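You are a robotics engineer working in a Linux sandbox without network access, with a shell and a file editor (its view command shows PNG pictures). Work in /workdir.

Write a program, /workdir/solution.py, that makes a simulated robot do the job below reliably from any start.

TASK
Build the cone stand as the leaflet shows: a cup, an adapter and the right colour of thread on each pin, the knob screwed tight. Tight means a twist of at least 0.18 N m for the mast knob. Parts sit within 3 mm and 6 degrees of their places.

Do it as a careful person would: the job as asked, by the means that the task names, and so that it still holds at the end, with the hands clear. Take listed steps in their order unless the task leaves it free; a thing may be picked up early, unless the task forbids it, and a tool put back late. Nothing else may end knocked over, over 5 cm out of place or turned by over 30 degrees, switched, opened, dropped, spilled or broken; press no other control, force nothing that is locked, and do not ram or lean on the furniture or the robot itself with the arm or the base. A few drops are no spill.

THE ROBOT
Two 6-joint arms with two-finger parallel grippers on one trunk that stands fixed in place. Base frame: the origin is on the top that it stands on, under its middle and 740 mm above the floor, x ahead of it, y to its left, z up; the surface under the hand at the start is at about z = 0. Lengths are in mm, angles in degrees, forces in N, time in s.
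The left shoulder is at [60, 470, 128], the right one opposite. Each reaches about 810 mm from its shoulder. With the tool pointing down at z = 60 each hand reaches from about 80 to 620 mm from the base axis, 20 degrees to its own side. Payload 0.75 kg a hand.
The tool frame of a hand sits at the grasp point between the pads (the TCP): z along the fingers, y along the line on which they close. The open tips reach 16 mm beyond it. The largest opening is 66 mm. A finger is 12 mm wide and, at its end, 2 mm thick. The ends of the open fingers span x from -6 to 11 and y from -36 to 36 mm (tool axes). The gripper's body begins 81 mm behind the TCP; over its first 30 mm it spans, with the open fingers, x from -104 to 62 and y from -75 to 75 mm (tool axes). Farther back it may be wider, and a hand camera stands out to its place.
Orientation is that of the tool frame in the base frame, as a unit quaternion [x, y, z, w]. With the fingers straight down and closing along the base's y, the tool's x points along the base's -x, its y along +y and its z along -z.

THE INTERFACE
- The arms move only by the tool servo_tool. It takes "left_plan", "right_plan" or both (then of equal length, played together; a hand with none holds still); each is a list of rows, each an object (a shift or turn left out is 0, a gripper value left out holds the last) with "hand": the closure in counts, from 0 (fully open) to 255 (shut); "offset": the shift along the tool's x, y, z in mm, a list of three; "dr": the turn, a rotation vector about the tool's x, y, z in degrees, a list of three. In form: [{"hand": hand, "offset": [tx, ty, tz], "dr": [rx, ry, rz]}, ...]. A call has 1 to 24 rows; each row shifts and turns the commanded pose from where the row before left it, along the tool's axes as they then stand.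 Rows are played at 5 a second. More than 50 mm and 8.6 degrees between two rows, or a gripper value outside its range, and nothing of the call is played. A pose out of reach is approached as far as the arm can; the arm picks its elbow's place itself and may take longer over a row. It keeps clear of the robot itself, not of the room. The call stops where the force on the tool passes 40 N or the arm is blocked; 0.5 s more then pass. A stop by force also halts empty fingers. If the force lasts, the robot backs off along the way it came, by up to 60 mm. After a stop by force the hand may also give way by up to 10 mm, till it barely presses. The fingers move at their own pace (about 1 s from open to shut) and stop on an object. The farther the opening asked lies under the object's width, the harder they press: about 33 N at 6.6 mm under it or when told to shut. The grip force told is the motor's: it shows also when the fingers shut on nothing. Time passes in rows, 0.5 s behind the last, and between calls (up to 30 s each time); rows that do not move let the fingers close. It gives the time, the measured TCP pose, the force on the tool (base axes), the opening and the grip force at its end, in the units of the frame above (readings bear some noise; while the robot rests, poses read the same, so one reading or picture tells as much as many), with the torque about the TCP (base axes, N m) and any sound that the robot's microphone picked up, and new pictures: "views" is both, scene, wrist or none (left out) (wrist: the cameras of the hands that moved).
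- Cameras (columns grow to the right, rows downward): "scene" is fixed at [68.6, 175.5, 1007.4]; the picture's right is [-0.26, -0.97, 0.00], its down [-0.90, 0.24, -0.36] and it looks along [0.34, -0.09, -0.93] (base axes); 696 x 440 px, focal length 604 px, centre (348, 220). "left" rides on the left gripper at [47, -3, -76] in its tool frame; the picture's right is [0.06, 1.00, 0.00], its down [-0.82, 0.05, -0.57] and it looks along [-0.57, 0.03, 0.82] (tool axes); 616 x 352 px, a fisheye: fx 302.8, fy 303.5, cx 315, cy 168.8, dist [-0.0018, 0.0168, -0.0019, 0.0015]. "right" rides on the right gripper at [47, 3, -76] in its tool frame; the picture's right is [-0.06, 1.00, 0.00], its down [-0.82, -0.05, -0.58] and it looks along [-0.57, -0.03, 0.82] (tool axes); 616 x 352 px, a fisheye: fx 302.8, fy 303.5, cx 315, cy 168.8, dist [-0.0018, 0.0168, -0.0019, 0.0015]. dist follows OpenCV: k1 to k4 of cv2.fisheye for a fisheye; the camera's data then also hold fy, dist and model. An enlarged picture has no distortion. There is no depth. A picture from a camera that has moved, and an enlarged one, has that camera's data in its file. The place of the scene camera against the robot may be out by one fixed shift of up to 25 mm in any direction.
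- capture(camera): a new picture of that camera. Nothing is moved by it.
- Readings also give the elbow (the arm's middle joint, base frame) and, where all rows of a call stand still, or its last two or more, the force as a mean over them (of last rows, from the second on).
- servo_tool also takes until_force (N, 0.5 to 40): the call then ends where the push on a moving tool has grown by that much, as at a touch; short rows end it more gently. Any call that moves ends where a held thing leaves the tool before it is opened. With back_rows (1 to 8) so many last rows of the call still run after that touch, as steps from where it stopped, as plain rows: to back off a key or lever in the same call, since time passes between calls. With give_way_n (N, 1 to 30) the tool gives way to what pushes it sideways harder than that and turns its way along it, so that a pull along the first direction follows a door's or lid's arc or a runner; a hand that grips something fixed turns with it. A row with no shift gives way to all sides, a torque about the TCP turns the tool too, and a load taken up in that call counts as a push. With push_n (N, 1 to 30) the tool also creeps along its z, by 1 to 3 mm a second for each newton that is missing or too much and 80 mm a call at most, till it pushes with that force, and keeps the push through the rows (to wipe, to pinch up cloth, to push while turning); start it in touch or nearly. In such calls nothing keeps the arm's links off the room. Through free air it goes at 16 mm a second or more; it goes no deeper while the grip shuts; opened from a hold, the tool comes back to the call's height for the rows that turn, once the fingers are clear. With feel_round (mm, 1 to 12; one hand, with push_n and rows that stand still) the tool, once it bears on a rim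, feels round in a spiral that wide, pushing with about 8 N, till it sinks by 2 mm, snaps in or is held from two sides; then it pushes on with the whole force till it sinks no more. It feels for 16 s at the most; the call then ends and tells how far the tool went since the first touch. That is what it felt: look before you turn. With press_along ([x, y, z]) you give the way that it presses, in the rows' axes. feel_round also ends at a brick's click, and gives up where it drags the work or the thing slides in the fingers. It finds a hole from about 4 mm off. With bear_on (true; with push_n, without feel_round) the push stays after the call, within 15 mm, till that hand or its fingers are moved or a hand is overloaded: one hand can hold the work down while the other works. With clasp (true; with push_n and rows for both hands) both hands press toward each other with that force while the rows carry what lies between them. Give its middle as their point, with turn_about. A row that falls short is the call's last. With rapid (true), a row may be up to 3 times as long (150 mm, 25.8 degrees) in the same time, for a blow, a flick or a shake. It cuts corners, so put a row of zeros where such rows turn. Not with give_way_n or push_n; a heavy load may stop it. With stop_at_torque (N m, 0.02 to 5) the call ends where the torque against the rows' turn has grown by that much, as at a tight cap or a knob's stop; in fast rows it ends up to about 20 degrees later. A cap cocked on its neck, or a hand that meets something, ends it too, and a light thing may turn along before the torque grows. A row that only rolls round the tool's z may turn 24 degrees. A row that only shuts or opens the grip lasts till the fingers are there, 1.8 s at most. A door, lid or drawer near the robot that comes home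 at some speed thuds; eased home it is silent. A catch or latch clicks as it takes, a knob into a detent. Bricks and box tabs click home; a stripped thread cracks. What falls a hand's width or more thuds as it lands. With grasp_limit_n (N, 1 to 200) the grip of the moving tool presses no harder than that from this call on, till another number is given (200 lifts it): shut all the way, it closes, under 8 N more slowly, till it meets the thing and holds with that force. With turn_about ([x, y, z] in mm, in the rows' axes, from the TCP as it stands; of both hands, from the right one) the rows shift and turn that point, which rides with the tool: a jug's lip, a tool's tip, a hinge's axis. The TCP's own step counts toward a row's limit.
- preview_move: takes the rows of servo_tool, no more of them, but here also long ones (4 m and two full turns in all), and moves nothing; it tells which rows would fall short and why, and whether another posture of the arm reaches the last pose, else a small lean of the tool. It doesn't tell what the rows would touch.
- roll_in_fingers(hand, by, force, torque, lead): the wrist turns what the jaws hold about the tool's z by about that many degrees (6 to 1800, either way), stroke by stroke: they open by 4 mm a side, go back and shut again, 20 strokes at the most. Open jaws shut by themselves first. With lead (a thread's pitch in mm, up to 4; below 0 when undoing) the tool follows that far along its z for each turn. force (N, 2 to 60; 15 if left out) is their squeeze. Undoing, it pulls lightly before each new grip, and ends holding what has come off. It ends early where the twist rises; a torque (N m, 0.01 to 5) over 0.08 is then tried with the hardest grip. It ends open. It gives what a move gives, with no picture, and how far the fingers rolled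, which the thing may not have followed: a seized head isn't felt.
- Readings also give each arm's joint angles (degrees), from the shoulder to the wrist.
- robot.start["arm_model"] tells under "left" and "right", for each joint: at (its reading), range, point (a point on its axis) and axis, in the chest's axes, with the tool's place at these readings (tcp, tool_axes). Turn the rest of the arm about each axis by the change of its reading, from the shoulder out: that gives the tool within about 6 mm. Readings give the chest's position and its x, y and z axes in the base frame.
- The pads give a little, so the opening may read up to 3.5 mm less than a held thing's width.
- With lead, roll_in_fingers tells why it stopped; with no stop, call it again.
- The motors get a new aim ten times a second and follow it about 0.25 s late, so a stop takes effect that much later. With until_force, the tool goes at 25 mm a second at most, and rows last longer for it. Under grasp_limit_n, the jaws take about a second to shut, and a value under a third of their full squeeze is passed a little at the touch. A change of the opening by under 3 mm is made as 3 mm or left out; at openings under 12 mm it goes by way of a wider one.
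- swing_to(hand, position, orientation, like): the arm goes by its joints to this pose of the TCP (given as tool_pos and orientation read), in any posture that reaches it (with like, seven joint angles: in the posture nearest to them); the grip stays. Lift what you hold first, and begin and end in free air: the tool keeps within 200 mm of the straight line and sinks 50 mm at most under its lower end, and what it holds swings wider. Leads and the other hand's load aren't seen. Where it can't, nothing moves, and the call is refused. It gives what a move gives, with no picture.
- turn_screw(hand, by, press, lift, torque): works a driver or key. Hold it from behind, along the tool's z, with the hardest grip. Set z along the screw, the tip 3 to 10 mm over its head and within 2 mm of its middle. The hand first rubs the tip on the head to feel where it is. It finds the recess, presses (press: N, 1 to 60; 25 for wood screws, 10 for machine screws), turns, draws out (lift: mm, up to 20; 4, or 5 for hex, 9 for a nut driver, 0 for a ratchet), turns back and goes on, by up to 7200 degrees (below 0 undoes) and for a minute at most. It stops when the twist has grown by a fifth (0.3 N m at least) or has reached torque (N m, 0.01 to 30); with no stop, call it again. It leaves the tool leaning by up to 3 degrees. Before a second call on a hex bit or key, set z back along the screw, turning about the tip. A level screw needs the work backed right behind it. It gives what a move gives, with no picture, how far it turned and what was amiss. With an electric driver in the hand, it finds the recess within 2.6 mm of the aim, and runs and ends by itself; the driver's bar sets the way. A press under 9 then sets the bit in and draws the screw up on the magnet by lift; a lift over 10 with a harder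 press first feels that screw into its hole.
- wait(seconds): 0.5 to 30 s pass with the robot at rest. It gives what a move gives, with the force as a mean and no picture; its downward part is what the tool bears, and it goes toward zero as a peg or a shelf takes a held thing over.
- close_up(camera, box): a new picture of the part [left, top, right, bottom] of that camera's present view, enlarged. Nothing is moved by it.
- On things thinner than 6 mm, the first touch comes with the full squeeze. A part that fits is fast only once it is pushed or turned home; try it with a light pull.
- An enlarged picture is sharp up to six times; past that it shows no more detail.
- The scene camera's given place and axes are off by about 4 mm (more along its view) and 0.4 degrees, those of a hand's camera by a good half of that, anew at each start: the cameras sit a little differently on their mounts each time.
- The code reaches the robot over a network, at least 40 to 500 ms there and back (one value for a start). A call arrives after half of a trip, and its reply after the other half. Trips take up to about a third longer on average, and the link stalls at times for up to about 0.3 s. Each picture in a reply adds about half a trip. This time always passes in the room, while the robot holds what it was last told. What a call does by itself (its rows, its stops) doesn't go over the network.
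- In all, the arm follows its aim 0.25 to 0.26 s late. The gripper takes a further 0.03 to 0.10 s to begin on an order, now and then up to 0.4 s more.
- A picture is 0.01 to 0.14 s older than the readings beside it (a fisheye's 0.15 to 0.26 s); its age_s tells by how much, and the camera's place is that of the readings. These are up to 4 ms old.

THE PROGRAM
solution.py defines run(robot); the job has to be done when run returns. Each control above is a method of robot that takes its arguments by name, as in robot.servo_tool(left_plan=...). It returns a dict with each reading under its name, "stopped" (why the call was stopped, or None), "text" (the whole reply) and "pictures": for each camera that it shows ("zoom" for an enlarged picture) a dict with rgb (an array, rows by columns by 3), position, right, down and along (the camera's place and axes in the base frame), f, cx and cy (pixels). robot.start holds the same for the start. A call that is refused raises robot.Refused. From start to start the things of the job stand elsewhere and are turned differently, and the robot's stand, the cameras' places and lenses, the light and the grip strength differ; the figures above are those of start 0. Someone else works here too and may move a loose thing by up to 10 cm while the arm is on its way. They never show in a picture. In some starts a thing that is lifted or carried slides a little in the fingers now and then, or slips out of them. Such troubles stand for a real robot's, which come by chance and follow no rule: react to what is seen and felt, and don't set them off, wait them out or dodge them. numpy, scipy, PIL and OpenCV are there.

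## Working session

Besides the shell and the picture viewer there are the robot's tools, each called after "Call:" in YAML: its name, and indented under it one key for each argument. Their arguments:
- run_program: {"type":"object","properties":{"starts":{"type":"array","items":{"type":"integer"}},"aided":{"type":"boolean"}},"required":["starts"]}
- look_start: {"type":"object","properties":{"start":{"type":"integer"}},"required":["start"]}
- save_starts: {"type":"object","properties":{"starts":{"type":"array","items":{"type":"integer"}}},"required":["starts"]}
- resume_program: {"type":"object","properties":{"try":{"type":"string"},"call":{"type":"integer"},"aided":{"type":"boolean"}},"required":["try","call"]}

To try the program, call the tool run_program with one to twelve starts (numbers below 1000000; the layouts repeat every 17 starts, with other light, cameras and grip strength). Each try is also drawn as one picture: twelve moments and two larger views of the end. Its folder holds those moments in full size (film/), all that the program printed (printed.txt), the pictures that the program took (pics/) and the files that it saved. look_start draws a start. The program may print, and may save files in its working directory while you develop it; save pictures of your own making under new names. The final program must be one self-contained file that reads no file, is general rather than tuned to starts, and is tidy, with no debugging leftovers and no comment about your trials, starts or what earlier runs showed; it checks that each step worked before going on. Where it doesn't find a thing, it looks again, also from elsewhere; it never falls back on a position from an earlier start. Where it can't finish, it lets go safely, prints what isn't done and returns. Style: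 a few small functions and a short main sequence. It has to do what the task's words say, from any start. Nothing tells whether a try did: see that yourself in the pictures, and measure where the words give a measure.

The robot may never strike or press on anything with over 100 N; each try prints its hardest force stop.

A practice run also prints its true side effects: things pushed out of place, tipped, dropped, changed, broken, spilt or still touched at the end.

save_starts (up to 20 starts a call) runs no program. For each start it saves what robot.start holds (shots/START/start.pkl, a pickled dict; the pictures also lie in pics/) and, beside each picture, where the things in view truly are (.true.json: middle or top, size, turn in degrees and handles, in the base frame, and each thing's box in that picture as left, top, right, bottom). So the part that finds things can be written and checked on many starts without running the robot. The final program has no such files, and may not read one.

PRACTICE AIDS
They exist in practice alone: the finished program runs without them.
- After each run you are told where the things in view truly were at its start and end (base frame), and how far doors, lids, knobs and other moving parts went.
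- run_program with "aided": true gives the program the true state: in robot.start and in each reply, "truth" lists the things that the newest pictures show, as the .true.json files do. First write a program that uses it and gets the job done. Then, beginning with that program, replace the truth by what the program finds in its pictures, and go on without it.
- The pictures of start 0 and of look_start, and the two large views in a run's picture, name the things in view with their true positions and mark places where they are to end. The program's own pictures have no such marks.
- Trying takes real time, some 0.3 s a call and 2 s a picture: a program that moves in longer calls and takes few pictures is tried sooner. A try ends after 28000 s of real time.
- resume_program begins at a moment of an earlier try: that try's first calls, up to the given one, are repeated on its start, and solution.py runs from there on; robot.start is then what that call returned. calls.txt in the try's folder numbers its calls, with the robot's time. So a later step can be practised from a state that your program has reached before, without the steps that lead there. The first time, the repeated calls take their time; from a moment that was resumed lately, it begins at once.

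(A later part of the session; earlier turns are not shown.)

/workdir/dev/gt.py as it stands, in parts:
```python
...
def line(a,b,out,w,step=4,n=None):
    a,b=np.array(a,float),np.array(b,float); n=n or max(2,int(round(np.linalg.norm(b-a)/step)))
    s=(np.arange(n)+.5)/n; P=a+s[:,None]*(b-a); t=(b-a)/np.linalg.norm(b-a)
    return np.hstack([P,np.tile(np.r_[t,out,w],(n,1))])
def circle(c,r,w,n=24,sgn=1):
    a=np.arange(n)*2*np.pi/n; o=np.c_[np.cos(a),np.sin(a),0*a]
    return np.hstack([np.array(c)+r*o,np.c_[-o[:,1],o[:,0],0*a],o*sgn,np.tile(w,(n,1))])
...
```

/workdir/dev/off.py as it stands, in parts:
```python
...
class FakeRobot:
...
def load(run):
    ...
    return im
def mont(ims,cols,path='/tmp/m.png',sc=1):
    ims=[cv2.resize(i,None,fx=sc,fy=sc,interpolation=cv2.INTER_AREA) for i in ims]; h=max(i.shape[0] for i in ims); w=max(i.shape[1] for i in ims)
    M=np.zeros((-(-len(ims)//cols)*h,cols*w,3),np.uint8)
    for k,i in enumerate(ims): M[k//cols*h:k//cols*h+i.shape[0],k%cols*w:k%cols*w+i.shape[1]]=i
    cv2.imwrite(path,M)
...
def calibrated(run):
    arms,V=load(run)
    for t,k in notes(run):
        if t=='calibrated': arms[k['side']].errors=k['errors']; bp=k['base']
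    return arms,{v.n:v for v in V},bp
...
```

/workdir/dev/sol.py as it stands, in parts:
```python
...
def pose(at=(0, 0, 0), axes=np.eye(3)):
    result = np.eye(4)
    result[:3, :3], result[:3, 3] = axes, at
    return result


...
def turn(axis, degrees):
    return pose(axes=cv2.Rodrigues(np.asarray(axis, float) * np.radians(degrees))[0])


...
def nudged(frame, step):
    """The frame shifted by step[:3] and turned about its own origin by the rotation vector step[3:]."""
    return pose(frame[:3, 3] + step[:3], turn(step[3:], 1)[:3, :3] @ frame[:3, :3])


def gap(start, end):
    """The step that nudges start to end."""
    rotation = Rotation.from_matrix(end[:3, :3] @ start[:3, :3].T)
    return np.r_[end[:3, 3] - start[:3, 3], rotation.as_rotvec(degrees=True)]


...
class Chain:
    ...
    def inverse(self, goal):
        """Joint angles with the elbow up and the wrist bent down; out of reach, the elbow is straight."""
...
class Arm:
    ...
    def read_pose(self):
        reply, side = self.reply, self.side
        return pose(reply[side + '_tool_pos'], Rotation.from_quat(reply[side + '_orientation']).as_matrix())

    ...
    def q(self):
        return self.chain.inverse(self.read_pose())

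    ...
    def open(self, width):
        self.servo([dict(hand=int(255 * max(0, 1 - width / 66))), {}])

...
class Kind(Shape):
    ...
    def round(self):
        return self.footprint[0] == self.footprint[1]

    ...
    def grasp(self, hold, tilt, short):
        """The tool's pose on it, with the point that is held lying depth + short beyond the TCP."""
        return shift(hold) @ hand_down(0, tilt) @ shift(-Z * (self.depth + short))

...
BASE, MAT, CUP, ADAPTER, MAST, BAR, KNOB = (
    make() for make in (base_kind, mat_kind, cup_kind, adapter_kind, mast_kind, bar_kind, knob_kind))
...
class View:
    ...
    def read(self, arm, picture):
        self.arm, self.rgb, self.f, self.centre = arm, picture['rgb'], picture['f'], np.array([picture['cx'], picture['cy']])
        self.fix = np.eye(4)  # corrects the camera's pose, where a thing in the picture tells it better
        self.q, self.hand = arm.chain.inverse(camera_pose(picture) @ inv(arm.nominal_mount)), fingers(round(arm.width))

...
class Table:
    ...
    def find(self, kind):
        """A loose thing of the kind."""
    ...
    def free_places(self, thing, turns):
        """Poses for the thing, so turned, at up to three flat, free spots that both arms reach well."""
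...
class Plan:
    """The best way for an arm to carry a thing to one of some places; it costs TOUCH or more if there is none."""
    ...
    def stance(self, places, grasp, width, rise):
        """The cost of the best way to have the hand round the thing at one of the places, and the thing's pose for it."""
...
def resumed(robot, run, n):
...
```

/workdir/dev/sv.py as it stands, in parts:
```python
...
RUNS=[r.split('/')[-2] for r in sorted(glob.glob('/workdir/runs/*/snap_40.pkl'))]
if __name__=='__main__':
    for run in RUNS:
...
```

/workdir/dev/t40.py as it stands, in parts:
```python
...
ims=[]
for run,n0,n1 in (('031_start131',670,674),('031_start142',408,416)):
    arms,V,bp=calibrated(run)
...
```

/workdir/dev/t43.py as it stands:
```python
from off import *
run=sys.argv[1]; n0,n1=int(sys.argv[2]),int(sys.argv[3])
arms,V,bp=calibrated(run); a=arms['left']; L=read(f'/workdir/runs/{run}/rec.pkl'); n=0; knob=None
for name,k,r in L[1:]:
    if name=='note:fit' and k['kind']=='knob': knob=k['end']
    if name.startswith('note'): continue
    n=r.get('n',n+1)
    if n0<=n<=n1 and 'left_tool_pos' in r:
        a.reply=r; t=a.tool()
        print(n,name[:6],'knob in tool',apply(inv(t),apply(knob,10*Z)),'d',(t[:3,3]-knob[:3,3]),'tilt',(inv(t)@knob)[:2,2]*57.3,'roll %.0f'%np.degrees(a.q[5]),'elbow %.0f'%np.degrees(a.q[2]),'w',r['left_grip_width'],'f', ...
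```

```bash
cd /workdir/dev; cat > t45.py <<'E'
from off import *
import glob
for run in sys.argv[1:]:
    print(run)
    for f in sorted(glob.glob(f'/workdir/runs/{run}/snap_*.pkl'),key=lambda f:int(f.split('_')[-1][:-4])):
        S=pickle.load(open(f,'rb')); l=S['left']['lag']; print('  ',f.split('_')[-1][:-4],len(S['fitted']),l[0],l[1],l[2],l[3],l[4])
E
python3 t45.py 031_start137 031_start132;  python3 t43.py 031_start137 498 558 | cut -c1-170
```

```text
031_start137
   40 0 [0.11 0.   0.28] [ 0.07 -0.13  0.59] [ 0.03 -0.13  0.49] [ 0.01 -0.24  0.19] [-0.03 -0.55  0.13]
   65 1 [0.12 0.   0.29] [-0.01 -0.12  0.54] [ 0.09 -0.13  0.44] [-0.02 -0.21  0.2 ] [-0.09 -0.6   0.13]
   89 2 [0.1 0.  0.3] [ 0.03 -0.12  0.57] [ 0.01 -0.13  0.42] [-0.03 -0.21  0.2 ] [-0.11 -0.61  0.13]
   112 3 [0.14 0.   0.3 ] [-0.01 -0.12  0.61] [-0.01 -0.13  0.42] [-0.04 -0.25  0.16] [-0.07 -0.6   0.19]
   152 4 [0.11 0.   0.3 ] [-0.08 -0.12  0.66] [ 0.06 -0.12  0.39] [-0.   -0.27  0.15] [-0.05 -0.6   0.17]
   170 5 [0.09 0.   0.3 ] [-0.08 -0.12  0.6 ] [ 0.01 -0.12  0.44] [-0.02 -0.28  0.14] [ 0.06 -0.6   0.2 ]
   192 6 [0.11 0.   0.29] [-0.06 -0.12  0.58] [-0.02 -0.12  0.45] [-0.02 -0.28  0.14] [ 0.04 -0.6   0.2 ]
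   215 7 [0.09 0.   0.29] [-0.08 -0.11  0.59] [-0.15 -0.13  0.44] [ 0.07 -0.33  0.12] [ 0.19 -0.59  0.15]
   248 8 [0.05 0.   0.29] [-0.21 -0.1   0.59] [-0.34 -0.14  0.43] [ 0.05 -0.34  0.1 ] [ 0.25 -0.58  0.09]
   314 9 [-0.02  0.    0.29] [ 0.03 -0.11  0.53] [-0.35 -0.14  0.4 ] [ 0.07 -0.54  0.11] [ 0.18 -0.3   0.06]
   342 10 [-0.06  0.    0.3 ] [ 0.05 -0.11  0.57] [-0.41 -0.14  0.42] [ 0.14 -0.48  0.12] [ 0.18 -0.3   0.07]
   365 11 [-0.06  0.    0.31] [ 0.05 -0.1   0.61] [-0.45 -0.15  0.48] [ 0.1  -0.53  0.05] [ 0.24 -0.14  0.1 ]
   399 12 [-0.07  0.    0.31] [ 0.05 -0.1   0.6 ] [-0.46 -0.15  0.46] [ 0.14 -0.56  0.01] [ 0.28 -0.14  0.12]
   427 13 [-0.12  0.    0.3 ] [-0.15 -0.1   0.59] [-0.33 -0.16  0.49] [ 0.05 -0.65  0.02] [0.08 0.14 0.08]
   478 14 [-0.08  0.    0.28] [ 0.05 -0.09  0.67] [-0.65 -0.17  0.51] [ 0.06 -0.67  0.02] [0.44 0.22 0.09]
031_start132
   40 0 [-0.05  0.    0.29] [-0.02 -0.12  0.57] [ 0.08 -0.11  0.41] [ 0.02 -0.14  0.09] [-0.02 -0.23  0.11]
   80 1 [-0.02  0.    0.28] [-0.01 -0.12  0.51] [-0.06 -0.11  0.46] [-0.01 -0.16  0.07] [ 0.03 -0.23  0.08]
   103 2 [-0.03  0.    0.28] [-0.03 -0.12  0.55] [-0.02 -0.11  0.45] [ 0.03 -0.17  0.07] [-0.05 -0.22  0.08]
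   126 3 [-0.05  0.    0.29] [-0.03 -0.12  0.61] [ 0.03 -0.11  0.45] [ 0.09 -0.18  0.07] [-0.1  -0.22  0.07]
   149 4 [-0.04  0.    0.29] [-0.1  -0.11  0.64] [-0.03 -0.12  0.5 ] [ 0.08 -0.18  0.06] [-0.   -0.22  0.08]
   170 5 [-0.04  0.    0.3 ] [-0.19 -0.1   0.61] [-0.15 -0.11  0.48] [ 0.08 -0.18  0.06] [ 0.12 -0.22  0.06]
   192 6 [-0.01  0.    0.27] [-0.22 -0.1   0.61] [-0.11 -0.12  0.46] [ 0.08 -0.18  0.06] [ 0.07 -0.21  0.08]
   213 7 [0.04 0.   0.26] [-0.25 -0.09  0.61] [-0.13 -0.12  0.49] [ 0.08 -0.18  0.06] [ 0.15 -0.21  0.14]
   233 8 [0.07 0.   0.26] [-0.24 -0.09  0.58] [-0.14 -0.12  0.56] [ 0.07 -0.15  0.09] [ 0.21 -0.19  0.21]
   282 9 [0.03 0.   0.28] [-0.19 -0.1   0.54] [-0.15 -0.12  0.54] [ 0.07 -0.15  0.09] [ 0.14 -0.19  0.21]
   311 10 [0.01 0.   0.27] [-0.17 -0.1   0.54] [-0.02 -0.12  0.44] [ 0.15 -0.25  0.08] [ 0.02 -0.74  0.21]
   357 11 [-0.02  0.    0.25] [-0.02 -0.1   0.58] [-0.27 -0.12  0.46] [ 0.15 -0.26  0.08] [ 0.04 -0.73  0.21]
   384 12 [-0.03  0.    0.24] [-0.02 -0.1   0.64] [-0.46 -0.12  0.39] [ 0.16 -0.27  0.07] [ 0.11 -0.66  0.08]
   421 13 [-0.08  0.    0.24] [-0.04 -0.1   0.65] [-0.46 -0.12  0.39] [ 0.09 -0.55  0.03] [-0.   -0.5   0.02]
   449 14 [-0.07  0.    0.23] [ 0.02 -0.1   0.68] [-0.51 -0.12  0.39] [ 0.09 -0.56  0.03] [ 0.18 -0.42  0.02]
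498 servo_ knob in tool [ -2.39  -0.8  -10.83] d [ 0.7  -2.01 -0.97] tilt [-22.4   -0.43] roll -55 elbow 84 w 34.8 f 0.1 F [ 0.24 -1.    0.35] tw 0.03 
499 servo_ knob in tool [-2.01  1.14 49.55] d [-0.67 19.55 55.45] tilt [-22.4   -0.32] roll -55 elbow 76 w 34.8 f 0.1 F [-0.14 -0.19  0.48] tw -0.03 
500 servo_ knob in tool [-1.47  1.54 49.72] d [-1.06 19.25 55.75] tilt [-22.55  -0.32] roll -55 elbow 76 w 65.8 f 0.1 F [ 0.49 -1.    0.46] tw 0.01 
502 servo_ knob in tool [ 2.65  1.42 71.19] d [-0.82 23.74 77.24] tilt [-19.92  -0.57] roll -55 elbow 76 w 65.8 f 0.0 F [-0.19 -0.49  0.62] tw 0.02 
503 servo_ knob in tool [-1.17 -1.95 35.14] d [ 0.46  2.51 45.13] tilt [0.71 0.54] roll -1 elbow 61 w 65.8 f 0.0 F [-2.4   0.49 -0.89] tw -0.01 
504 servo_ knob in tool [-1.24 -1.74 35.14] d [ 0.26  2.41 45.13] tilt [0.71 0.54] roll -2 elbow 61 w 65.8 f 0.1 F [-2.54  0.5  -1.79] tw -0.00 
505 servo_ knob in tool [-1.31 -1.67 35.14] d [ 0.16  2.41 45.13] tilt [0.71 0.54] roll -2 elbow 61 w 65.8 f 0.0 F [-1.32  0.82  0.21] tw -0.04 
506 servo_ knob in tool [-1.38 -1.6  35.14] d [ 0.06  2.41 45.13] tilt [0.71 0.54] roll -2 elbow 61 w 65.8 f 0.0 F [-1.69  0.33 -1.09] tw 0.01 
507 servo_ knob in tool [-1.38 -1.46 35.14] d [-0.04  2.32 45.14] tilt [0.71 0.54] roll -2 elbow 61 w 65.8 f 0.0 F [-0.22 -0.21 -0.5 ] tw -0.04 
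508 servo_ knob in tool [-1.51 -1.18 35.15] d [-0.33  2.22 45.14] tilt [0.71 0.54] roll -2 elbow 61 w 65.8 f 0.0 F [-1.49  0.11 -1.39] tw 0.00 
509 servo_ knob in tool [-1.58 -1.11 35.15] d [-0.43  2.22 45.14] tilt [0.71 0.54] roll -1 elbow 61 w 65.8 f 0.1 F [-0.42  0.29 -0.3 ] tw -0.02 
510 servo_ knob in tool [-1.1  -1.15 35.13] d [-0.13  1.93 45.12] tilt [0.6  0.59] roll -1 elbow 61 w 53.7 f 0.1 F [-2.26  0.06 -0.09] tw -0.02 
511 servo_ knob in tool [-1.51  0.36 17.99] d [-1.35  1.04 27.98] tilt [0.97 0.55] roll -1 elbow 65 w 53.7 f 0.0 F [-0.51 -0.34  0.3 ] tw -0.00 
512 servo_ knob in tool [ 1.51 -1.07 18.19] d [-1.65  1.06 28.19] tilt [-1.14 -0.17] roll 162 elbow 65 w 53.7 f 0.0 F [ 0.76 -0.63 -0.1 ] tw -0.03 
514 servo_ knob in tool [-0.36 -0.9  11.62] d [-0.65 -0.68 21.62] tilt [0.21 0.06] roll 162 elbow 67 w 53.7 f 0.1 F [-0.27  0.98 -0.3 ] tw 0.05 
515 servo_ knob in tool [-0.01 -1.06 11.74] d [-0.95 -0.47 21.74] tilt [0.06 0.02] roll 162 elbow 67 w 25.3 f 12.3 F [ 0.54 -0.41 -0.5 ] tw 0.03 
516 servo_ knob in tool [-0.33 -0.16 11.49] d [ 0.17 -0.28 21.49] tilt [ 0.24 -0.07] roll -161 elbow 67 w 25.3 f 11.7 F [-0.68  1.11 -0.  ] tw 0.04 
517 servo_ knob in tool [-0.83 -0.5  11.49] d [ 0.47 -0.78 21.49] tilt [0.27 0.06] roll -161 elbow 67 w 54.3 f 0.1 F [ 1.75  0.8  -0.49] tw 0.03 
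518 servo_ knob in tool [ 1.57  0.51 23.54] d [-1.15  1.1  33.54] tilt [-0.12 -0.1 ] roll -161 elbow 64 w 54.3 f 0.0 F [-3.08 -0.35  2.41] tw 0.01 
519 servo_ knob in tool [ 0.06 -0.28 24.5 ] d [-0.37 -0.   34.5 ] tilt [ 0.25 -0.11] roll 162 elbow 64 w 54.3 f 0.1 F [ 1.34 -0.   -0.19] tw 0.02 
521 servo_ knob in tool [-0.3  -0.66 10.9 ] d [-0.46 -0.56 20.9 ] tilt [0.05 0.01] roll 162 elbow 67 w 54.3 f 0.1 F [ 1.48 -0.71 -0.2 ] tw 0.02 
522 servo_ knob in tool [-1.23 -0.42 11.06] d [ 0.14 -1.26 21.06] tilt [ 0.24 -0.1 ] roll 162 elbow 67 w 25.3 f 12.5 F [ 1.61  0.14 -0.39] tw 0.01 
523 servo_ knob in tool [-0.93 -0.76 10.25] d [ 0.46 -1.07 20.26] tilt [0.26 0.05] roll -161 elbow 67 w 25.3 f 11.6 F [ 1.43 -0.03 -0.59] tw 0.07 
524 servo_ knob in tool [-0.13 -0.57 10.29] d [-0.14 -0.56 20.29] tilt [0.02 0.  ] roll -162 elbow 67 w 54.3 f 0.1 F [ 0.8  -0.18 -0.4 ] tw 0.01 
525 servo_ knob in tool [ 0.26 -0.22 24.39] d [-0.34 -0.08 34.39] tilt [ 0.02 -0.  ] roll -162 elbow 64 w 54.3 f 0.1 F [ 0.53 -0.27  1.1 ] tw -0.02 
526 servo_ knob in tool [-0.37 -0.05 24.56] d [ 0.03 -0.28 34.56] tilt [ 0.25 -0.1 ] roll 162 elbow 64 w 54.3 f 0.0 F [ 1.16 -0.76 -0.19] tw 0.01 
528 servo_ knob in tool [-0.73  0.12 12.02] d [ 0.36 -0.51 22.03] tilt [ 0.51 -0.12] roll 162 elbow 67 w 54.3 f 0.1 F [ 2.82 -0.49 -0.47] tw -0.01 
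529 servo_ knob in tool [ 0.   -0.1  12.06] d [-0.14 -0.01 22.06] tilt [ 0.25 -0.1 ] roll 162 elbow 67 w 54.3 f 0.0 F [-0.76  0.4   0.8 ] tw -0.02 
530 servo_ knob in tool [ 0.25 -0.56 12.28] d [-0.63 -0.   22.28] tilt [ 0.15 -0.04] roll 162 elbow 67 w 25.3 f 12.7 F [-0.09 -0.05 -0.8 ] tw 0.01 
531 servo_ knob in tool [-0.49 -0.64 11.12] d [ 0.08 -0.71 21.12] tilt [0.54 0.23] roll -161 elbow 68 w 25.3 f 11.8 F [ 0.95  0.32 -0.79] tw 0.09 
532 servo_ knob in tool [-0.36 -0.6  11.02] d [-0.02 -0.61 21.02] tilt [0.54 0.24] roll -161 elbow 68 w 54.3 f 0.0 F [ 0.99 -0.05 -0.59] tw 0.02 
533 servo_ knob in tool [ 1.27  0.12 23.3 ] d [-1.04  0.67 33.31] tilt [-0.09  0.02] roll -162 elbow 65 w 54.3 f 0.0 F [-0.99 -1.52  1.7 ] tw 0.02 
534 servo_ knob in tool [ 0.93 -0.51 23.5 ] d [-0.86  0.57 33.5 ] tilt [-0.09 -0.02] roll 162 elbow 65 w 54.3 f 0.0 F [-1.61  0.1   1.4 ] tw -0.04 
536 servo_ knob in tool [ 1.31 -0.98 10.16] d [-1.44  0.72 20.17] tilt [-0.19  0.05] roll 161 elbow 68 w 54.3 f 0.1 F [-1.15  0.77  1.1 ] tw 0.00 
537 servo_ knob in tool [ 0.75 -0.59 10.95] d [-0.84  0.41 20.96] tilt [-0.03  0.09] roll 161 elbow 68 w 54.3 f 0.1 F [-1.83  0.33  2.4 ] tw -0.01 
538 servo_ knob in tool [ 0.16 -0.62 11.63] d [-0.64 -0.09 21.63] tilt [0.23 0.07] roll 161 elbow 68 w 25.3 f 12.0 F [-1.6   1.45  0.6 ] tw 0.01 
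539 servo_ knob in tool [-0.5  -0.69 10.88] d [ 0.09 -0.78 20.89] tilt [0.4  0.14] roll -161 elbow 68 w 25.3 f 12.3 F [ 1.17  0.77 -2.29] tw 0.05 
540 servo_ knob in tool [ 0.22 -0.45 10.82] d [-0.42 -0.28 20.82] tilt [0.16 0.09] roll -161 elbow 68 w 54.1 f 0.0 F [-0.99  0.27  1.  ] tw 0.05 
541 servo_ knob in tool [-0.13 -0.45 23.72] d [-0.13 -0.4  33.72] tilt [0.16 0.09] roll -162 elbow 65 w 54.1 f 0.1 F [ 0.99  0.62 -0.1 ] tw -0.01 
542 servo_ knob in tool [-0.8  -0.31 23.02] d [ 0.04 -0.81 33.02] tilt [ 0.16 -0.05] roll 162 elbow 65 w 54.1 f 0.2 F [-0.36 -1.07 -0.2 ] tw -0.03 
544 servo_ knob in tool [ 0.22 -0.09 10.23] d [-0.2   0.17 20.23] tilt [ 0.16 -0.04] roll 162 elbow 68 w 54.1 f 0.1 F [-0.9 -0.   0.7] tw 0.01 
545 servo_ knob in tool [ 0.77 -0.28 10.45] d [-0.6   0.57 20.45] tilt [0.06 0.02] roll 162 elbow 68 w 25.3 f 12.5 F [-1.56 -0.22 -0.5 ] tw 0.00 
546 servo_ knob in tool [-0.35  0.11 10.31] d [ 0.33 -0.03 20.31] tilt [0.27 0.06] roll -161 elbow 68 w 25.3 f 12.3 F [ 2.38  0.73 -2.29] tw 0.06 
547 servo_ knob in tool [ 0.26  0.4  10.22] d [-0.07  0.47 20.22] tilt [ 0.14 -0.02] roll -162 elbow 68 w 54.1 f 0.1 F [-1.35 -0.66  0.6 ] tw 0.02 
548 servo_ knob in tool [ 1.22  0.57 22.96] d [-0.79  1.05 32.96] tilt [-0.09  0.03] roll -162 elbow 65 w 54.1 f 0.0 F [-2.06 -0.97  1.7 ] tw 0.04 
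549 servo_ knob in tool [ 0.02 -0.17 23.42] d [-0.21  0.05 33.42] tilt [ 0.32 -0.  ] roll 162 elbow 65 w 54.1 f 0.0 F [ 0.72 -0.31 -1.4 ] tw -0.02 
551 servo_ knob in tool [ 0.76 -0.61  9.27] d [-0.83  0.35 19.28] tilt [-0.39  0.16] roll 162 elbow 68 w 54.1 f 0.0 F [-1.82  0.75  2.31] tw 0.04 
552 servo_ knob in tool [-0.63 -0.17 11.58] d [ 0.08 -0.63 21.58] tilt [ 0.2 -0.2] roll 162 elbow 68 w 54.1 f 0.0 F [0.49 0.58 0.2 ] tw -0.04 
553 servo_ knob in tool [-0.67 -0.18 11.57] d [ 0.08 -0.63 21.57] tilt [ 0.36 -0.16] roll 162 elbow 68 w 25.3 f 12.2 F [ 0.22 -0.22  0.1 ] tw 0.02 
554 servo_ knob in tool [-1.39 -0.43 10.85] d [ 1.   -0.94 20.86] tilt [0.41 0.15] roll -161 elbow 68 w 25.1 f 12.0 F [ 0.36  0.27 -0.3 ] tw 0.07 
555 servo_ knob in tool [-1.21 -0.51 10.85] d [ 0.8  -0.94 20.86] tilt [0.41 0.16] roll -162 elbow 68 w 53.9 f 0.0 F [ 0.55  1.07 -0.49] tw -0.03 
556 servo_ knob in tool [-0.08 -0.21 24.08] d [-0.11 -0.15 34.08] tilt [0.28 0.07] roll -162 elbow 65 w 53.9 f 0.0 F [-1.48 -0.48 -0.41] tw 0.02 
557 servo_ knob in tool [-0.05 -0.42 24.09] d [-0.44 -0.15 34.08] tilt [ 0.26 -0.1 ] roll 162 elbow 65 w 53.9 f 0.1 F [-0.94  0.09  0.9 ] tw 0.03 
```

```bash
cd /workdir/dev; cat > t46.py <<'E'
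from off import *
run=sys.argv[1]; n0,n1=int(sys.argv[2]),int(sys.argv[3])
arms,V,bp=calibrated(run); a=arms['left']; L=read(f'/workdir/runs/{run}/rec.pkl'); C=None
for name,k,r in L[1:]:
    if name.startswith('note') or 'left_tool_pos' not in r: continue
    rows=k.get('left_plan')
    if name=='swing_to' and k['hand']=='left': C=pose(k['position'],Rotation.from_quat(k['orientation']).as_matrix())
    elif rows and C is not None:
        for w in rows: C=C@nudged(np.eye(4),np.r_[w.get('offset',[0,0,0]),w.get('dr',[0,0,0])])
    else: continue
    a.reply=r; q=a.q
    if n0<=r['n']<=n1:
        d=np.degrees(a.chain.inverse(C)-q); d[:]-=np.array([0,-.125,-.135,-.3,-.3,0])*a.chain.load(q)
        print(r['n'],name[:5],len(rows or []),'hand' if rows and 'hand' in rows[0] else '    ','res',d,'lead',gap(a.read_pose(),C)[:3],'q',np.degrees(q).round(),'|',[x for x in r['text'].split('\n') if ':' not in x or x.split(':')[0] not in r][:2])
E
python3 t46.py 031_start137 425 516 | cut -c1-250
```

```text
425 servo 9      res [-0.1  -0.2  -0.04 -0.27 -0.48 -0.34] lead [ 1.33 -4.28  9.58] q [ 77.  12. 123. -78.  61. 128.] | []
426 servo 2 hand res [-0.11 -0.18 -0.08 -0.25 -0.3  -0.33] lead [ 1.63 -3.88  9.88] q [ 77.  12. 123. -78.  61. 128.] | []
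429 servo 24      res [-0.62  1.11 -1.34  0.75  0.28 -0.76] lead [ 4.47 -0.54 10.34] q [ 48.   6.  75. -22.  77.  -6.] | []
430 servo 19      res [ 0.17  0.98 -1.07  0.22  0.71 -0.45] lead [ 2.1  -4.51 12.76] q [ 37.  38.  58.  -1.  82. -54.] | []
431 servo 2 hand res [ 0.17  0.98 -1.07  0.22  0.71 -0.45] lead [ 2.1  -4.51 12.76] q [ 37.  38.  58.  -1.  82. -54.] | []
433 servo 2 hand res [ 0.13  0.96 -1.04  0.28  0.24 -0.25] lead [ 3.4  -5.31 12.76] q [ 37.  38.  58.  -1.  82. -54.] | []
434 servo 12      res [ 0.08  0.88 -1.71  0.1   0.95 -0.25] lead [ 6.16 -6.01 16.62] q [ 37.  41.  65.  -1.  73. -54.] | []
435 servo 4      res [ 0.03  0.74 -1.11  0.18  0.92 -0.42] lead [ 4.32 -4.36 14.88] q [ 38.  41.  65.  -1.  72. -54.] | []
436 servo 4      res [ 0.02  0.71 -1.04  0.2   0.77 -0.43] lead [ 4.52 -4.46 14.88] q [ 38.  41.  65.  -1.  72. -54.] | []
437 servo 4      res [ 0.04  0.61 -0.81  0.1   0.51 -0.37] lead [ 4.52 -4.36 14.68] q [ 38.  41.  65.  -1.  73. -54.] | []
438 servo 4      res [ 0.05  0.52 -0.65  0.08  0.56 -0.2 ] lead [ 3.92 -3.86 14.68] q [ 38.  41.  64.  -1.  73. -54.] | []
439 servo 4      res [-0.    0.54 -1.15  0.18  1.16 -0.29] lead [ 4.22 -3.96 16.98] q [ 38.  41.  65.  -1.  72. -54.] | []
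440 servo 4      res [ 0.04  0.59 -1.02  0.13  0.62 -0.22] lead [ 5.01 -4.82 15.86] q [ 38.  41.  65.  -1.  73. -54.] | []
441 servo 4      res [ 0.03  0.6  -1.04  0.11  0.78 -0.23] lead [ 4.73 -4.46 15.85] q [ 38.  41.  65.  -1.  73. -54.] | []
442 servo 4      res [ 0.03  0.58 -0.97  0.11  0.74 -0.23] lead [ 4.63 -4.36 15.75] q [ 38.  41.  65.  -1.  73. -54.] | []
443 servo 3 hand res [ 0.03  0.58 -0.97  0.11  0.72 -0.23] lead [ 4.63 -4.36 15.65] q [ 38.  41.  65.  -1.  73. -54.] | []
444 servo 8      res [-0.1   0.2  -0.86  0.09  0.55 -0.26] lead [ 5.09 -3.06 18.83] q [ 38.  40.  62.  -1.  77. -54.] | []
445 servo 19      res [-0.04  0.4  -1.33  0.1   0.44 -0.33] lead [ 1.99 -2.07 15.74] q [ 47.  17.  68.  -2.  94. -45.] | []
451 servo 4      res [-0.02  0.57 -1.05 -0.03  0.34 -0.4 ] lead [ 2.06 -1.69 12.92] q [ 46.  18.  66.  -1.  95. -46.] | []
452 servo 4      res [-0.11  0.51 -0.95  0.3   0.61 -0.54] lead [ 0.78 -1.04 12.9 ] q [ 46.  18.  66.  -1.  94. -45.] | []
453 servo 7      res [-0.07  0.31 -1.18  0.06  0.58 -0.42] lead [ 1.84 -1.38 15.73] q [ 46.  18.  69.  -1.  92. -46.] | []
454 servo 4      res [-0.08  0.25 -1.04  0.06  0.27 -0.43] lead [ 2.27 -1.75 15.5 ] q [ 46.  18.  69.  -1.  92. -46.] | []
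455 servo 9      res [-0.07  0.85 -0.86  0.18  0.41 -0.42] lead [ 1.93 -2.05  9.78] q [ 46.  18.  68.  -1.  92. -46.] | []
456 servo 10      res [-0.01  1.46 -0.66  0.06  0.47 -0.36] lead [ 1.94 -2.19  3.87] q [ 46.  19.  68.  -1.  92. -46.] | []
457 servo 7      res [-0.06  0.43 -1.    0.07  0.72 -0.42] lead [ 0.72 -0.43 13.79] q [ 46.  18.  65.  -1.  95. -46.] | []
463 servo 4      res [-0.08  0.34 -0.97  0.05  0.59 -0.49] lead [ 1.12 -0.55 14.36] q [ 46.  18.  66.  -1.  94. -45.] | []
464 servo 7      res [-0.08  0.39 -1.04  0.16  0.6  -0.38] lead [ 1.39 -1.29 14.33] q [ 46.  18.  69.  -1.  92. -46.] | []
465 servo 4      res [-0.08  0.39 -1.04  0.17  0.6  -0.38] lead [ 1.37 -1.31 14.33] q [ 46.  18.  69.  -1.  92. -46.] | []
466 servo 4      res [-0.08  0.39 -1.02  0.26  0.58 -0.38] lead [ 1.16 -1.51 14.22] q [ 46.  18.  69.  -1.  92. -46.] | []
467 servo 4      res [-0.11  0.47 -1.08  0.34  0.44 -0.41] lead [ 1.65 -2.11 13.92] q [ 46.  18.  69.  -1.  92. -46.] | []
468 servo 4      res [-0.02  0.42 -0.82 -0.01  0.44 -0.33] lead [ 1.39 -1.16 12.94] q [ 46.  18.  69.  -1.  92. -46.] | []
469 servo 4      res [-0.08  0.47 -0.89  0.08  0.3  -0.38] lead [ 2.03 -1.63 12.89] q [ 46.  18.  69.  -1.  93. -46.] | []
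470 servo 4      res [-0.04  0.37 -0.69  0.01  0.12 -0.34] lead [ 1.89 -1.51 12.72] q [ 46.  18.  68.  -1.  93. -46.] | []
471 servo 4      res [-0.03  0.46 -0.82  0.15  0.54 -0.33] lead [ 0.89 -1.26 12.58] q [ 46.  18.  69.  -1.  92. -46.] | []
472 servo 4      res [-0.04  0.48 -0.86  0.25  0.56 -0.34] lead [ 0.75 -1.49 12.68] q [ 46.  18.  69.  -1.  92. -46.] | []
473 servo 10      res [-0.03  0.59 -0.93  0.12  0.47 -0.34] lead [ 1.6  -1.9  12.21] q [ 46.  19.  69.  -1.  92. -46.] | []
474 servo 6      res [-0.09  0.39 -0.67  0.16  0.22 -0.27] lead [ 1.8  -1.67 12.46] q [ 46.  18.  71.  -1.  90. -46.] | []
475 servo 2 hand res [-0.09  0.42 -0.7   0.16  0.22 -0.27] lead [ 1.9  -1.77 12.36] q [ 46.  18.  71.  -1.  90. -46.] | []
476 servo 9      res [-0.13  0.49 -0.83  0.1   0.33 -0.41] lead [ 0.76  0.26 12.22] q [ 46.  20.  56.  -1. 103. -46.] | []
477 servo 2 hand res [-0.08  0.58 -0.96 -0.02  0.48 -0.39] lead [ 0.76  0.26 12.12] q [ 46.  20.  56.  -1. 103. -46.] | []
480 servo 24      res [ 0.3   1.4  -1.15  0.15  0.67 -0.64] lead [-1.82 -5.6  11.37] q [ 75.  44.  53. -19.  67.  48.] | []
481 servo 3      res [ 0.01  0.64 -0.54  0.09  0.6  -0.53] lead [ 0.82 -2.96 15.74] q [ 75.  44.  53. -19.  67.  47.] | []
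482 servo 2 hand res [ 0.02  0.54 -0.4   0.08  0.57 -0.51] lead [ 0.72 -2.66 15.94] q [ 75.  44.  53. -19.  67.  47.] | []
484 servo 2 hand res [ 0.01  0.59 -0.56  0.1   0.68 -0.56] lead [ 0.82 -2.86 16.34] q [ 75.  44.  53. -19.  67.  48.] | []
485 servo 12      res [-0.14  0.32 -0.36  0.4  -0.01 -0.7 ] lead [ 2.16 -5.64 19.15] q [ 74.  51.  50. -18.  63.  47.] | []
486 servo 4      res [-0.17  0.4  -0.66  0.48  0.41 -0.8 ] lead [ 2.48 -5.28 19.8 ] q [ 74.  51.  50. -18.  63.  47.] | []
487 servo 3 hand res [-0.18  0.33 -0.52  0.48  0.36 -0.75] lead [ 2.38 -4.98 19.7 ] q [ 74.  51.  50. -18.  63.  47.] | []
488 servo 8      res [-0.06  0.13 -0.67  0.07  0.56 -0.37] lead [ 2.14 -4.26 23.08] q [ 74.  50.  47. -18.  67.  45.] | []
489 servo 24      res [-0.28  1.08 -0.73  0.47  0.72 -0.35] lead [ 2.07 -1.28  7.1 ] q [ 39.   7.  80.  14.  78. -53.] | []
490 servo 3      res [ 0.01  0.33 -1.08  0.47  0.69 -0.28] lead [ 0.01 -2.52 15.26] q [ 39.   7.  80.  14.  78. -53.] | []
495 servo 6      res [-0.11  0.45 -0.69  0.54  0.7  -0.54] lead [-0.05 -1.53 12.01] q [ 39.   6.  82.  15.  75. -54.] | []
496 servo 7      res [-0.12  0.35 -0.8   0.4   0.46 -0.43] lead [ 1.37 -1.96 13.64] q [ 39.   7.  84.  15.  74. -55.] | []
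497 servo 10      res [-0.01  0.56 -0.87  0.21  0.51 -0.25] lead [ 1.6  -2.48 12.24] q [ 39.   7.  84.  15.  74. -55.] | []
498 servo 2 hand res [-0.05  0.56 -0.85  0.22  0.51 -0.36] lead [ 1.7  -2.28 12.04] q [ 39.   7.  84.  15.  74. -55.] | []
499 servo 9      res [-0.26  0.57 -1.    0.32  0.52 -0.19] lead [ 1.64 -0.46 12.31] q [ 37.   5.  76.  16.  84. -55.] | []
500 servo 2 hand res [-0.27  0.66 -1.09  0.19  0.62 -0.19] lead [ 2.04 -0.16 12.01] q [ 37.   5.  76.  16.  84. -55.] | []
503 servo 13      res [ 0.1   0.63 -1.04  0.18  0.72 -0.14] lead [-0.65 -1.34 12.23] q [47. 18. 61. -2. 98. -1.] | []
510 servo 2 hand res [-0.03  0.72 -1.17  0.23  0.87 -0.16] lead [-0.05 -0.74 12.23] q [47. 18. 61. -2. 98. -1.] | []
511 servo 7      res [-0.18  0.52 -1.08  0.19  0.65 -0.45] lead [ 1.46 -0.44 13.48] q [47. 18. 65. -2. 95. -1.] | []
512 servo 8      res [-0.17  0.52 -1.04  0.14  0.53  0.25] lead [ 1.76 -0.54 13.28] q [ 47.  18.  65.  -2.  95. 162.] | []
514 servo 6      res [-0.13  0.57 -1.04  0.08  0.72 -0.64] lead [ 1.49 -0.46 12.84] q [ 47.  17.  67.  -2.  93. 162.] | []
515 servo 3 hand res [-0.18  0.54 -0.98  0.16  0.55 -0.36] lead [ 1.79 -0.66 12.74] q [ 47.  17.  67.  -2.  93. 162.] | []
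516 servo 21      res [-0.14  0.51 -0.68  0.34  0.44 -1.15] lead [ 0.78 -0.9  11.44] q [  47.   17.   67.   -2.   93. -161.] | []
```

```bash
cd /workdir/dev; cat > t47.py <<'E'
from off import *
im=np.full((1000,1500,3),255,np.uint8)
for i,run in enumerate(['031_start137','031_start132','031_start135','031_start140','031_start138']):
    arms,V,bp=calibrated(run); a=arms['left']; L=read(f'/workdir/runs/{run}/rec.pkl'); C=None; y0=100+200*i
    cv2.line(im,(0,y0),(1500,y0),(200,200,200)); cv2.putText(im,run,(5,y0-80),0,.5,(0,0,0))
    for name,k,r in L[1:]:
        if name=='note:plan': cv2.putText(im,k['kind'][:2],(int(n*2.4),y0+90),0,.4,(0,0,0))
        if name.startswith('note') or 'left_tool_pos' not in r: continue
        rows=k.get('left_plan'); n=r['n']
        if name=='swing_to' and k['hand']=='left': C=pose(k['position'],Rotation.from_quat(k['orientation']).as_matrix()); cv2.line(im,(int(n*2.4),y0-90),(int(n*2.4),y0+90),(0,200,0))
        elif rows and C is not None:
            for w in rows: C=C@nudged(np.eye(4),np.r_[w.get('offset',[0,0,0]),w.get('dr',[0,0,0])])
        else: continue
        a.reply=r; q=a.q
        d=np.degrees(a.chain.inverse(C)-q); d[:]-=np.array([0,-.125,-.135,-.3,-.3,0])*a.chain.load(q)
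        for j,c in (1,(255,0,0)),(2,(0,0,255)): cv2.circle(im,(int(n*2.4),int(y0-50*d[j])),2,c,-1)
        cv2.circle(im,(int(n*2.4),int(y0+100-np.degrees(q[2])*.4)),1,(120,120,120),-1)
cv2.imwrite('/tmp/m.png',im)
E
python3 t47.py
```

```text
(no output)
```

View /tmp/m.png

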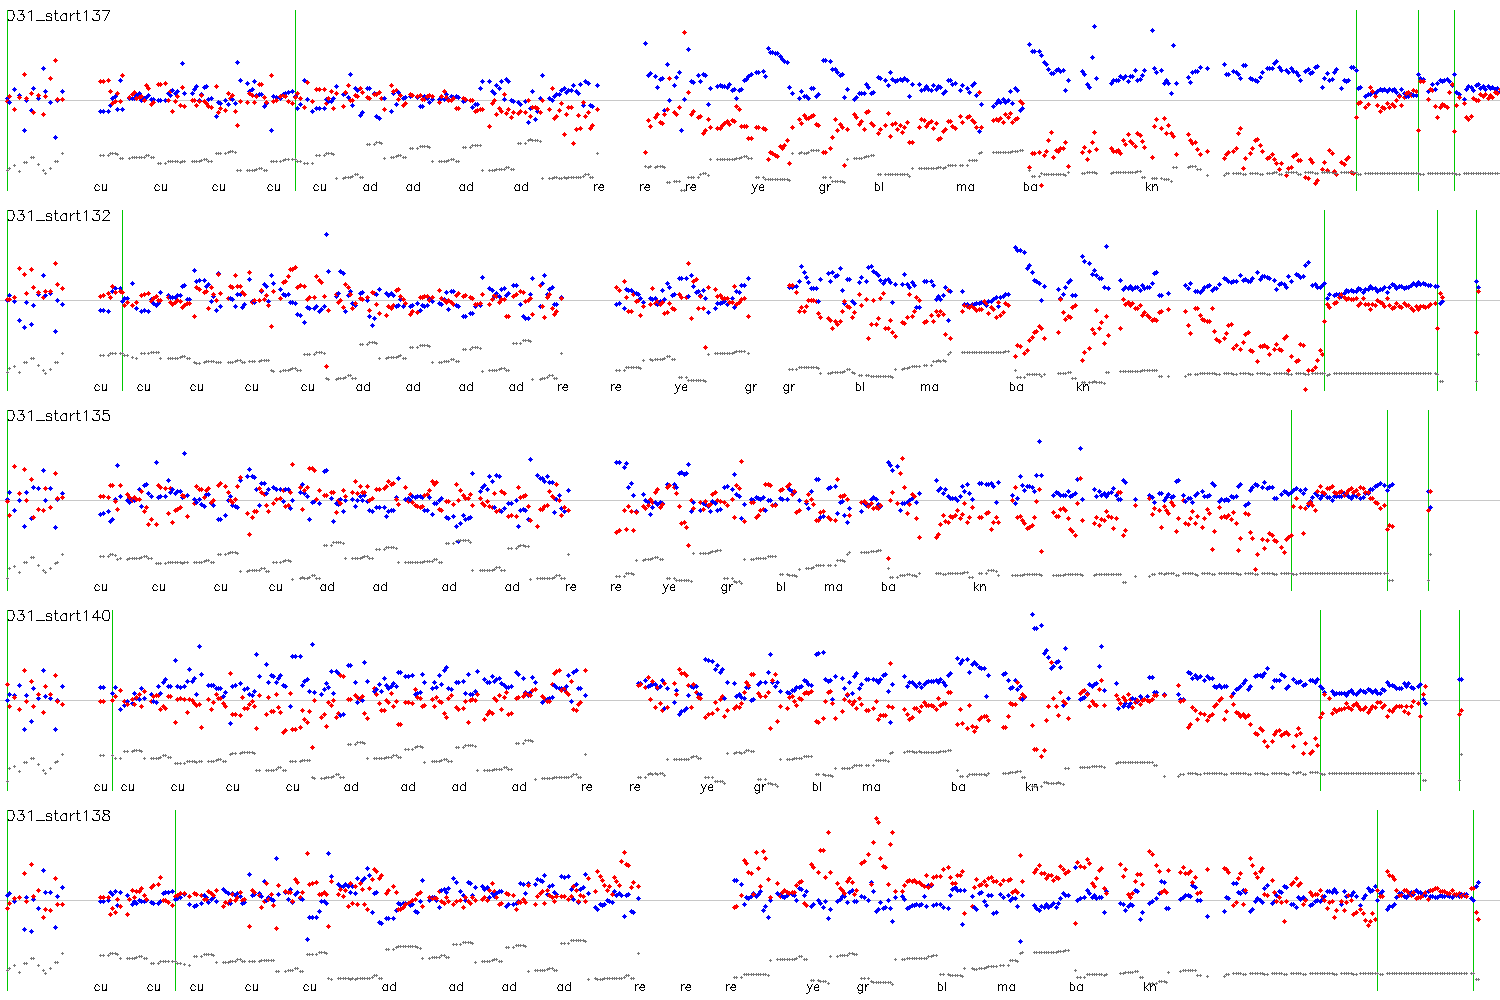

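```bash
cd /workdir/dev; cat sv.py | head -40; cat > t48.py <<'E'
from off import *
import sol; sol.note=lambda *a,**k: None
def resume(run,n):
    L=read(f'/workdir/runs/{run}/rec.pkl'); return resumed(FakeRobot(L[0][2]),run,n)
if __name__=='__main__':
  T=resume('031_start131',221); th=T.find(ADAPTER)
  for v in [157.96,73.31,12.74,38.11,91.74,-33.26],[156.43,72.74,12.88,38.45,91.48,-33.09],[272.02,369.8,20.66,50.68,87.7,-45.28]:
    th.pose=nudged(np.eye(4),np.array(v)); kind=ADAPTER
    places=T.free_places(th,[turn(Z,y)@kind.rests[0] for y in (90,-90)]); print([p[:3,3] for p in places[::2]])
    for arm in T.left,T.right:
        P=Plan(T,arm,th,places,[0],30)
        for tilt in (10,20,35,45,55,70):
          for short in 0,3,6:
            g=kind.grasp(kind.holds[0],tilt,short)
            a=P.stance([th.pose],g,42,30); b=P.stance(places,g,30,30)
            g=kind.grasp(kind.holds[0],-tilt,short)
            c=P.stance([th.pose],g,42,30); d=P.stance(places,g,30,30)
            if tilt>20: print(arm.side,tilt,short,'take %.0f give %.0f | neg take %.0f give %.0f'%(a[0],b[0],c[0],d[0]))
E
python3 t48.py
```

```text
"""survey bench: caches the survey views of recorded runs"""
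from off import *
import glob,os,re
def short(n):
    n=n.split(); return {'spool':'cup','thread':'bar','square':'mast','mast':'knob'}.get(n[0],{'stand':'base' if n[-1]=='base' else 'mat','adapter':'adapter'}.get(n[1]) if n[0]=='cone' else n[0]+' cone')
def head(run,upto):
    """the first calls of a record"""
    p=f'/tmp/head_{run}_{upto}.pkl'
    if not os.path.exists(p):
        L=[]
        with open(f'/workdir/runs/{run}/rec.pkl','rb') as f:
            while True:
                try: x=pickle.load(f)
                except EOFError: break
                if x[2] and x[2].get('n',0)>upto: break
                L.append(x)
        pickle.dump(L,open(p,'wb'))
    return pickle.load(open(p,'rb'))
def bench(run):
    n=min(int(re.search(r'snap_(\d+)',p)[1]) for p in glob.glob(f'/workdir/runs/{run}/snap_*'))
    L=head(run,n); rb=FakeRobot(L[0][2]); T=Table(rb); S=pickle.load(open(f'/workdir/runs/{run}/snap_{n}.pkl','rb')); V=[]
    for a in T.left,T.right: a.errors=S[a.side]['errors']
    for name,k,r in L[1:]:
        if name=='close_up':
            v=View.__new__(View); v.read(getattr(T,k['camera']),r['pictures']['zoom']); v.n=r['n']; V.append(v)
        elif r and 'left_tool_pos' in r: T.left.reply.update(r)
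    P=dict(S['fixtures']); T.mat,T.base=Thing(MAT,P['mat']),Thing(BASE,P['base']); T.fixtures+=[Thing(FURNITURE,T.mat.pose),T.mat,T.base]
    tr=tab.things(int(run.split('start')[1])%17); b=[t for t in tr if short(t['name'])=='base'][0]
    F=T.base.pose@inv(shift(*b['centre'][:2],8)@turn(Z,b['yaw']))
    return T,V,[(short(t['name']),apply(F,t['centre']),t.get('tilt',0)) for t in tr if short(t['name']) not in('base','mat')],S
RUNS=[r.split('/')[-2] for r in sorted(glob.glob('/workdir/runs/*/snap_40.pkl'))]
if __name__=='__main__':
    for run in RUNS:
        if not run.startswith('025'): continue
        T,V,tr,S=bench(run); things=[Thing(KINDS[n],p) for n,p in S['loose']]; out={}
        for t in things:
            m=min(tr,key=lambda x:norm(x[1]-t.middle))
            for side in 'left','right':
                C=[]
                for v in V:
[array([169.92,  -0.08,  -0.3 ]), array([169.92, -60.08,  -0.3 ]), array([169.92,  59.92,  -0.3 ])]
left 35 0 take inf give 10 | neg take inf give 9
left 35 3 take inf give 5 | neg take inf give 4
left 35 6 take inf give 2 | neg take inf give 1
left 45 0 take 5132 give 10 | neg take 4073 give 1024
left 45 3 take 4117 give 6 | neg take 3059 give 1017
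left 45 6 take 3102 give 3 | neg take 1046 give 1012
left 55 0 take 1030 give 20 | neg take 7 give 1070
left 55 3 take 1021 give 15 | neg take 4 give 1062
left 55 6 take 1015 give 11 | neg take 2 give 1056
left 70 0 take 5 give inf | neg take 7 give inf
left 70 3 take 2 give inf | neg take 3 give inf
left 70 6 take 0 give inf | neg take 2 give inf
right 35 0 take 3151 give 10 | neg take 3070 give 9
right 35 3 take 3140 give 5 | neg take 3062 give 4
right 35 6 take 3131 give 2 | neg take 3054 give 1
right 45 0 take 2071 give 11 | neg take 19 give 1023
right 45 3 take 2064 give 6 | neg take 13 give 1017
right 45 6 take 2059 give 4 | neg take 9 give 1012
right 55 0 take 1031 give 19 | neg take 7 give 1070
right 55 3 take 1023 give 15 | neg take 4 give 1062
right 55 6 take 1016 give 11 | neg take 2 give 1056
right 70 0 take 6 give inf | neg take 6 give inf
right 70 3 take 2 give inf | neg take 2 give inf
right 70 6 take 1 give inf | neg take 1 give inf
[array([169.92,  -0.08,  -0.3 ]), array([169.92, -60.08,  -0.3 ]), array([169.92,  59.92,  -0.3 ])]
left 35 0 take inf give 10 | neg take inf give 9
left 35 3 take inf give 5 | neg take inf give 4
left 35 6 take inf give 2 | neg take inf give 1
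left 45 0 take 4124 give 10 | neg take 3067 give 1024
left 45 3 take 4113 give 6 | neg take 2056 give 1017
left 45 6 take 3099 give 3 | neg take 1044 give 1012
left 55 0 take 1028 give 20 | neg take 8 give 1070
left 55 3 take 1020 give 15 | neg take 4 give 1062
left 55 6 take 14 give 11 | neg take 3 give 1056
left 70 0 take 5 give inf | neg take 7 give inf
left 70 3 take 2 give inf | neg take 4 give inf
left 70 6 take 0 give inf | neg take 2 give inf
right 35 0 take 3148 give 10 | neg take 3067 give 9
right 35 3 take 3137 give 5 | neg take 3060 give 4
right 35 6 take 3129 give 2 | neg take 3053 give 1
right 45 0 take 2070 give 11 | neg take 19 give 1023
right 45 3 take 2063 give 6 | neg take 13 give 1017
right 45 6 take 2058 give 4 | neg take 9 give 1012
right 55 0 take 1030 give 19 | neg take 7 give 1070
right 55 3 take 1022 give 15 | neg take 4 give 1062
right 55 6 take 16 give 11 | neg take 2 give 1056
right 70 0 take 6 give inf | neg take 6 give inf
right 70 3 take 3 give inf | neg take 2 give inf
right 70 6 take 1 give inf | neg take 1 give inf
[array([169.92,  -0.08,  -0.3 ]), array([169.92, -60.08,  -0.3 ]), array([169.92,  59.92,  -0.3 ])]
left 35 0 take 7197 give 10 | neg take 5089 give 9
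left 35 3 take 7191 give 5 | neg take 5088 give 4
left 35 6 take 7186 give 2 | neg take 4081 give 1
left 45 0 take 6194 give 10 | neg take 30 give 1024
left 45 3 take 6124 give 6 | neg take 24 give 1017
left 45 6 take 6124 give 3 | neg take 22 give 1012
left 55 0 take 3069 give 20 | neg take 9 give 1070
left 55 3 take 3064 give 15 | neg take 6 give 1062
left 55 6 take 3058 give 11 | neg take 4 give 1056
left 70 0 take 10 give inf | neg take 8 give inf
left 70 3 take 6 give inf | neg take 4 give inf
left 70 6 take 5 give inf | neg take 2 give inf
right 35 0 take inf give 10 | neg take inf give 9
right 35 3 take inf give 5 | neg take inf give 4
right 35 6 take inf give 2 | neg take inf give 1
right 45 0 take inf give 11 | neg take inf give 1023
right 45 3 take inf give 6 | neg take inf give 1017
right 45 6 take inf give 4 | neg take inf give 1012
right 55 0 take inf give 19 | neg take inf give 1070
right 55 3 take inf give 15 | neg take inf give 1062
right 55 6 take inf give 11 | neg take inf give 1056
right 70 0 take inf give inf | neg take inf give inf
right 70 3 take inf give inf | neg take inf give inf
right 70 6 take inf give inf | neg take inf give inf
```

```bash
cd /workdir/dev; cat > t49.py <<'E'
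from t48 import *
T=resume('031_start131',221); th=T.find(ADAPTER)
for v in [157.96,73.31,12.74,38.11,91.74,-33.26],[272.02,369.8,20.66,50.68,87.7,-45.28]:
    th.pose=nudged(np.eye(4),np.array(v)); kind=ADAPTER
    places=T.free_places(th,[turn(Z,y)@kind.rests[0] for y in (90,-90)])
    for arm in T.left,T.right:
        P=Plan(T,arm,th,places,[0],30)
        for tilt in (58,61,64):
          for short in 0,3:
            g=kind.grasp(kind.holds[0],tilt,short)
            a=P.stance([th.pose],g,42,30); b=P.stance(places,g,30,30)
            print(arm.side,tilt,short,'take %.0f give %.0f'%(a[0],b[0]))
E
python3 t49.py; ls t2[0-9].py t3[0-9].py | tr '\n' ' '; cat t26.py | head -50
```

```text
left 58 0 take 17 give 1025
left 58 3 take 10 give 1020
left 61 0 take 9 give 1032
left 61 3 take 3 give 1027
left 64 0 take 6 give 1041
left 64 3 take 2 give 1036
right 58 0 take 18 give 1025
right 58 3 take 11 give 1020
right 61 0 take 10 give 1032
right 61 3 take 4 give 1027
right 64 0 take 7 give 1040
right 64 3 take 3 give 1036
left 58 0 take 2082 give 1025
left 58 3 take 2050 give 1020
left 61 0 take 1046 give 1032
left 61 3 take 1036 give 1027
left 64 0 take 27 give 1041
left 64 3 take 23 give 1036
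right 58 0 take inf give 1025
right 58 3 take inf give 1020
right 61 0 take inf give 1032
right 61 3 take inf give 1027
right 64 0 take inf give 1040
right 64 3 take inf give 1036
t20.py t21.py t22.py t23.py t24.py t25.py t26.py t27.py t28.py t29.py t30.py t31.py t32.py t33.py t34.py t35.py t36.py t37.py t38.py t39.py """t26.py run:n ...: all views of the witness fits that end at call n"""
from off import *
KINDS[None]=SOCKET
ims=[]
for a in sys.argv[1:]:
    run,n=a.split(':'); F=fits(run); 
    for k in F:
        if k['why']=='witness' and int(n)-6<=k['n']<=int(n) and len(k['views'])==1:
            t=Thing(KINDS[k['kind']],k['end']); print(run,k['n'],k['kind'],'%.2f'%k['score'],gap(inv(k['pivot'])@k['start'],inv(k['pivot'])@t.pose))
            ims.append(show(k,t))
mont(ims,2 if len(ims)<5 else 3,sc=1 if len(ims)<5 else .8)
```

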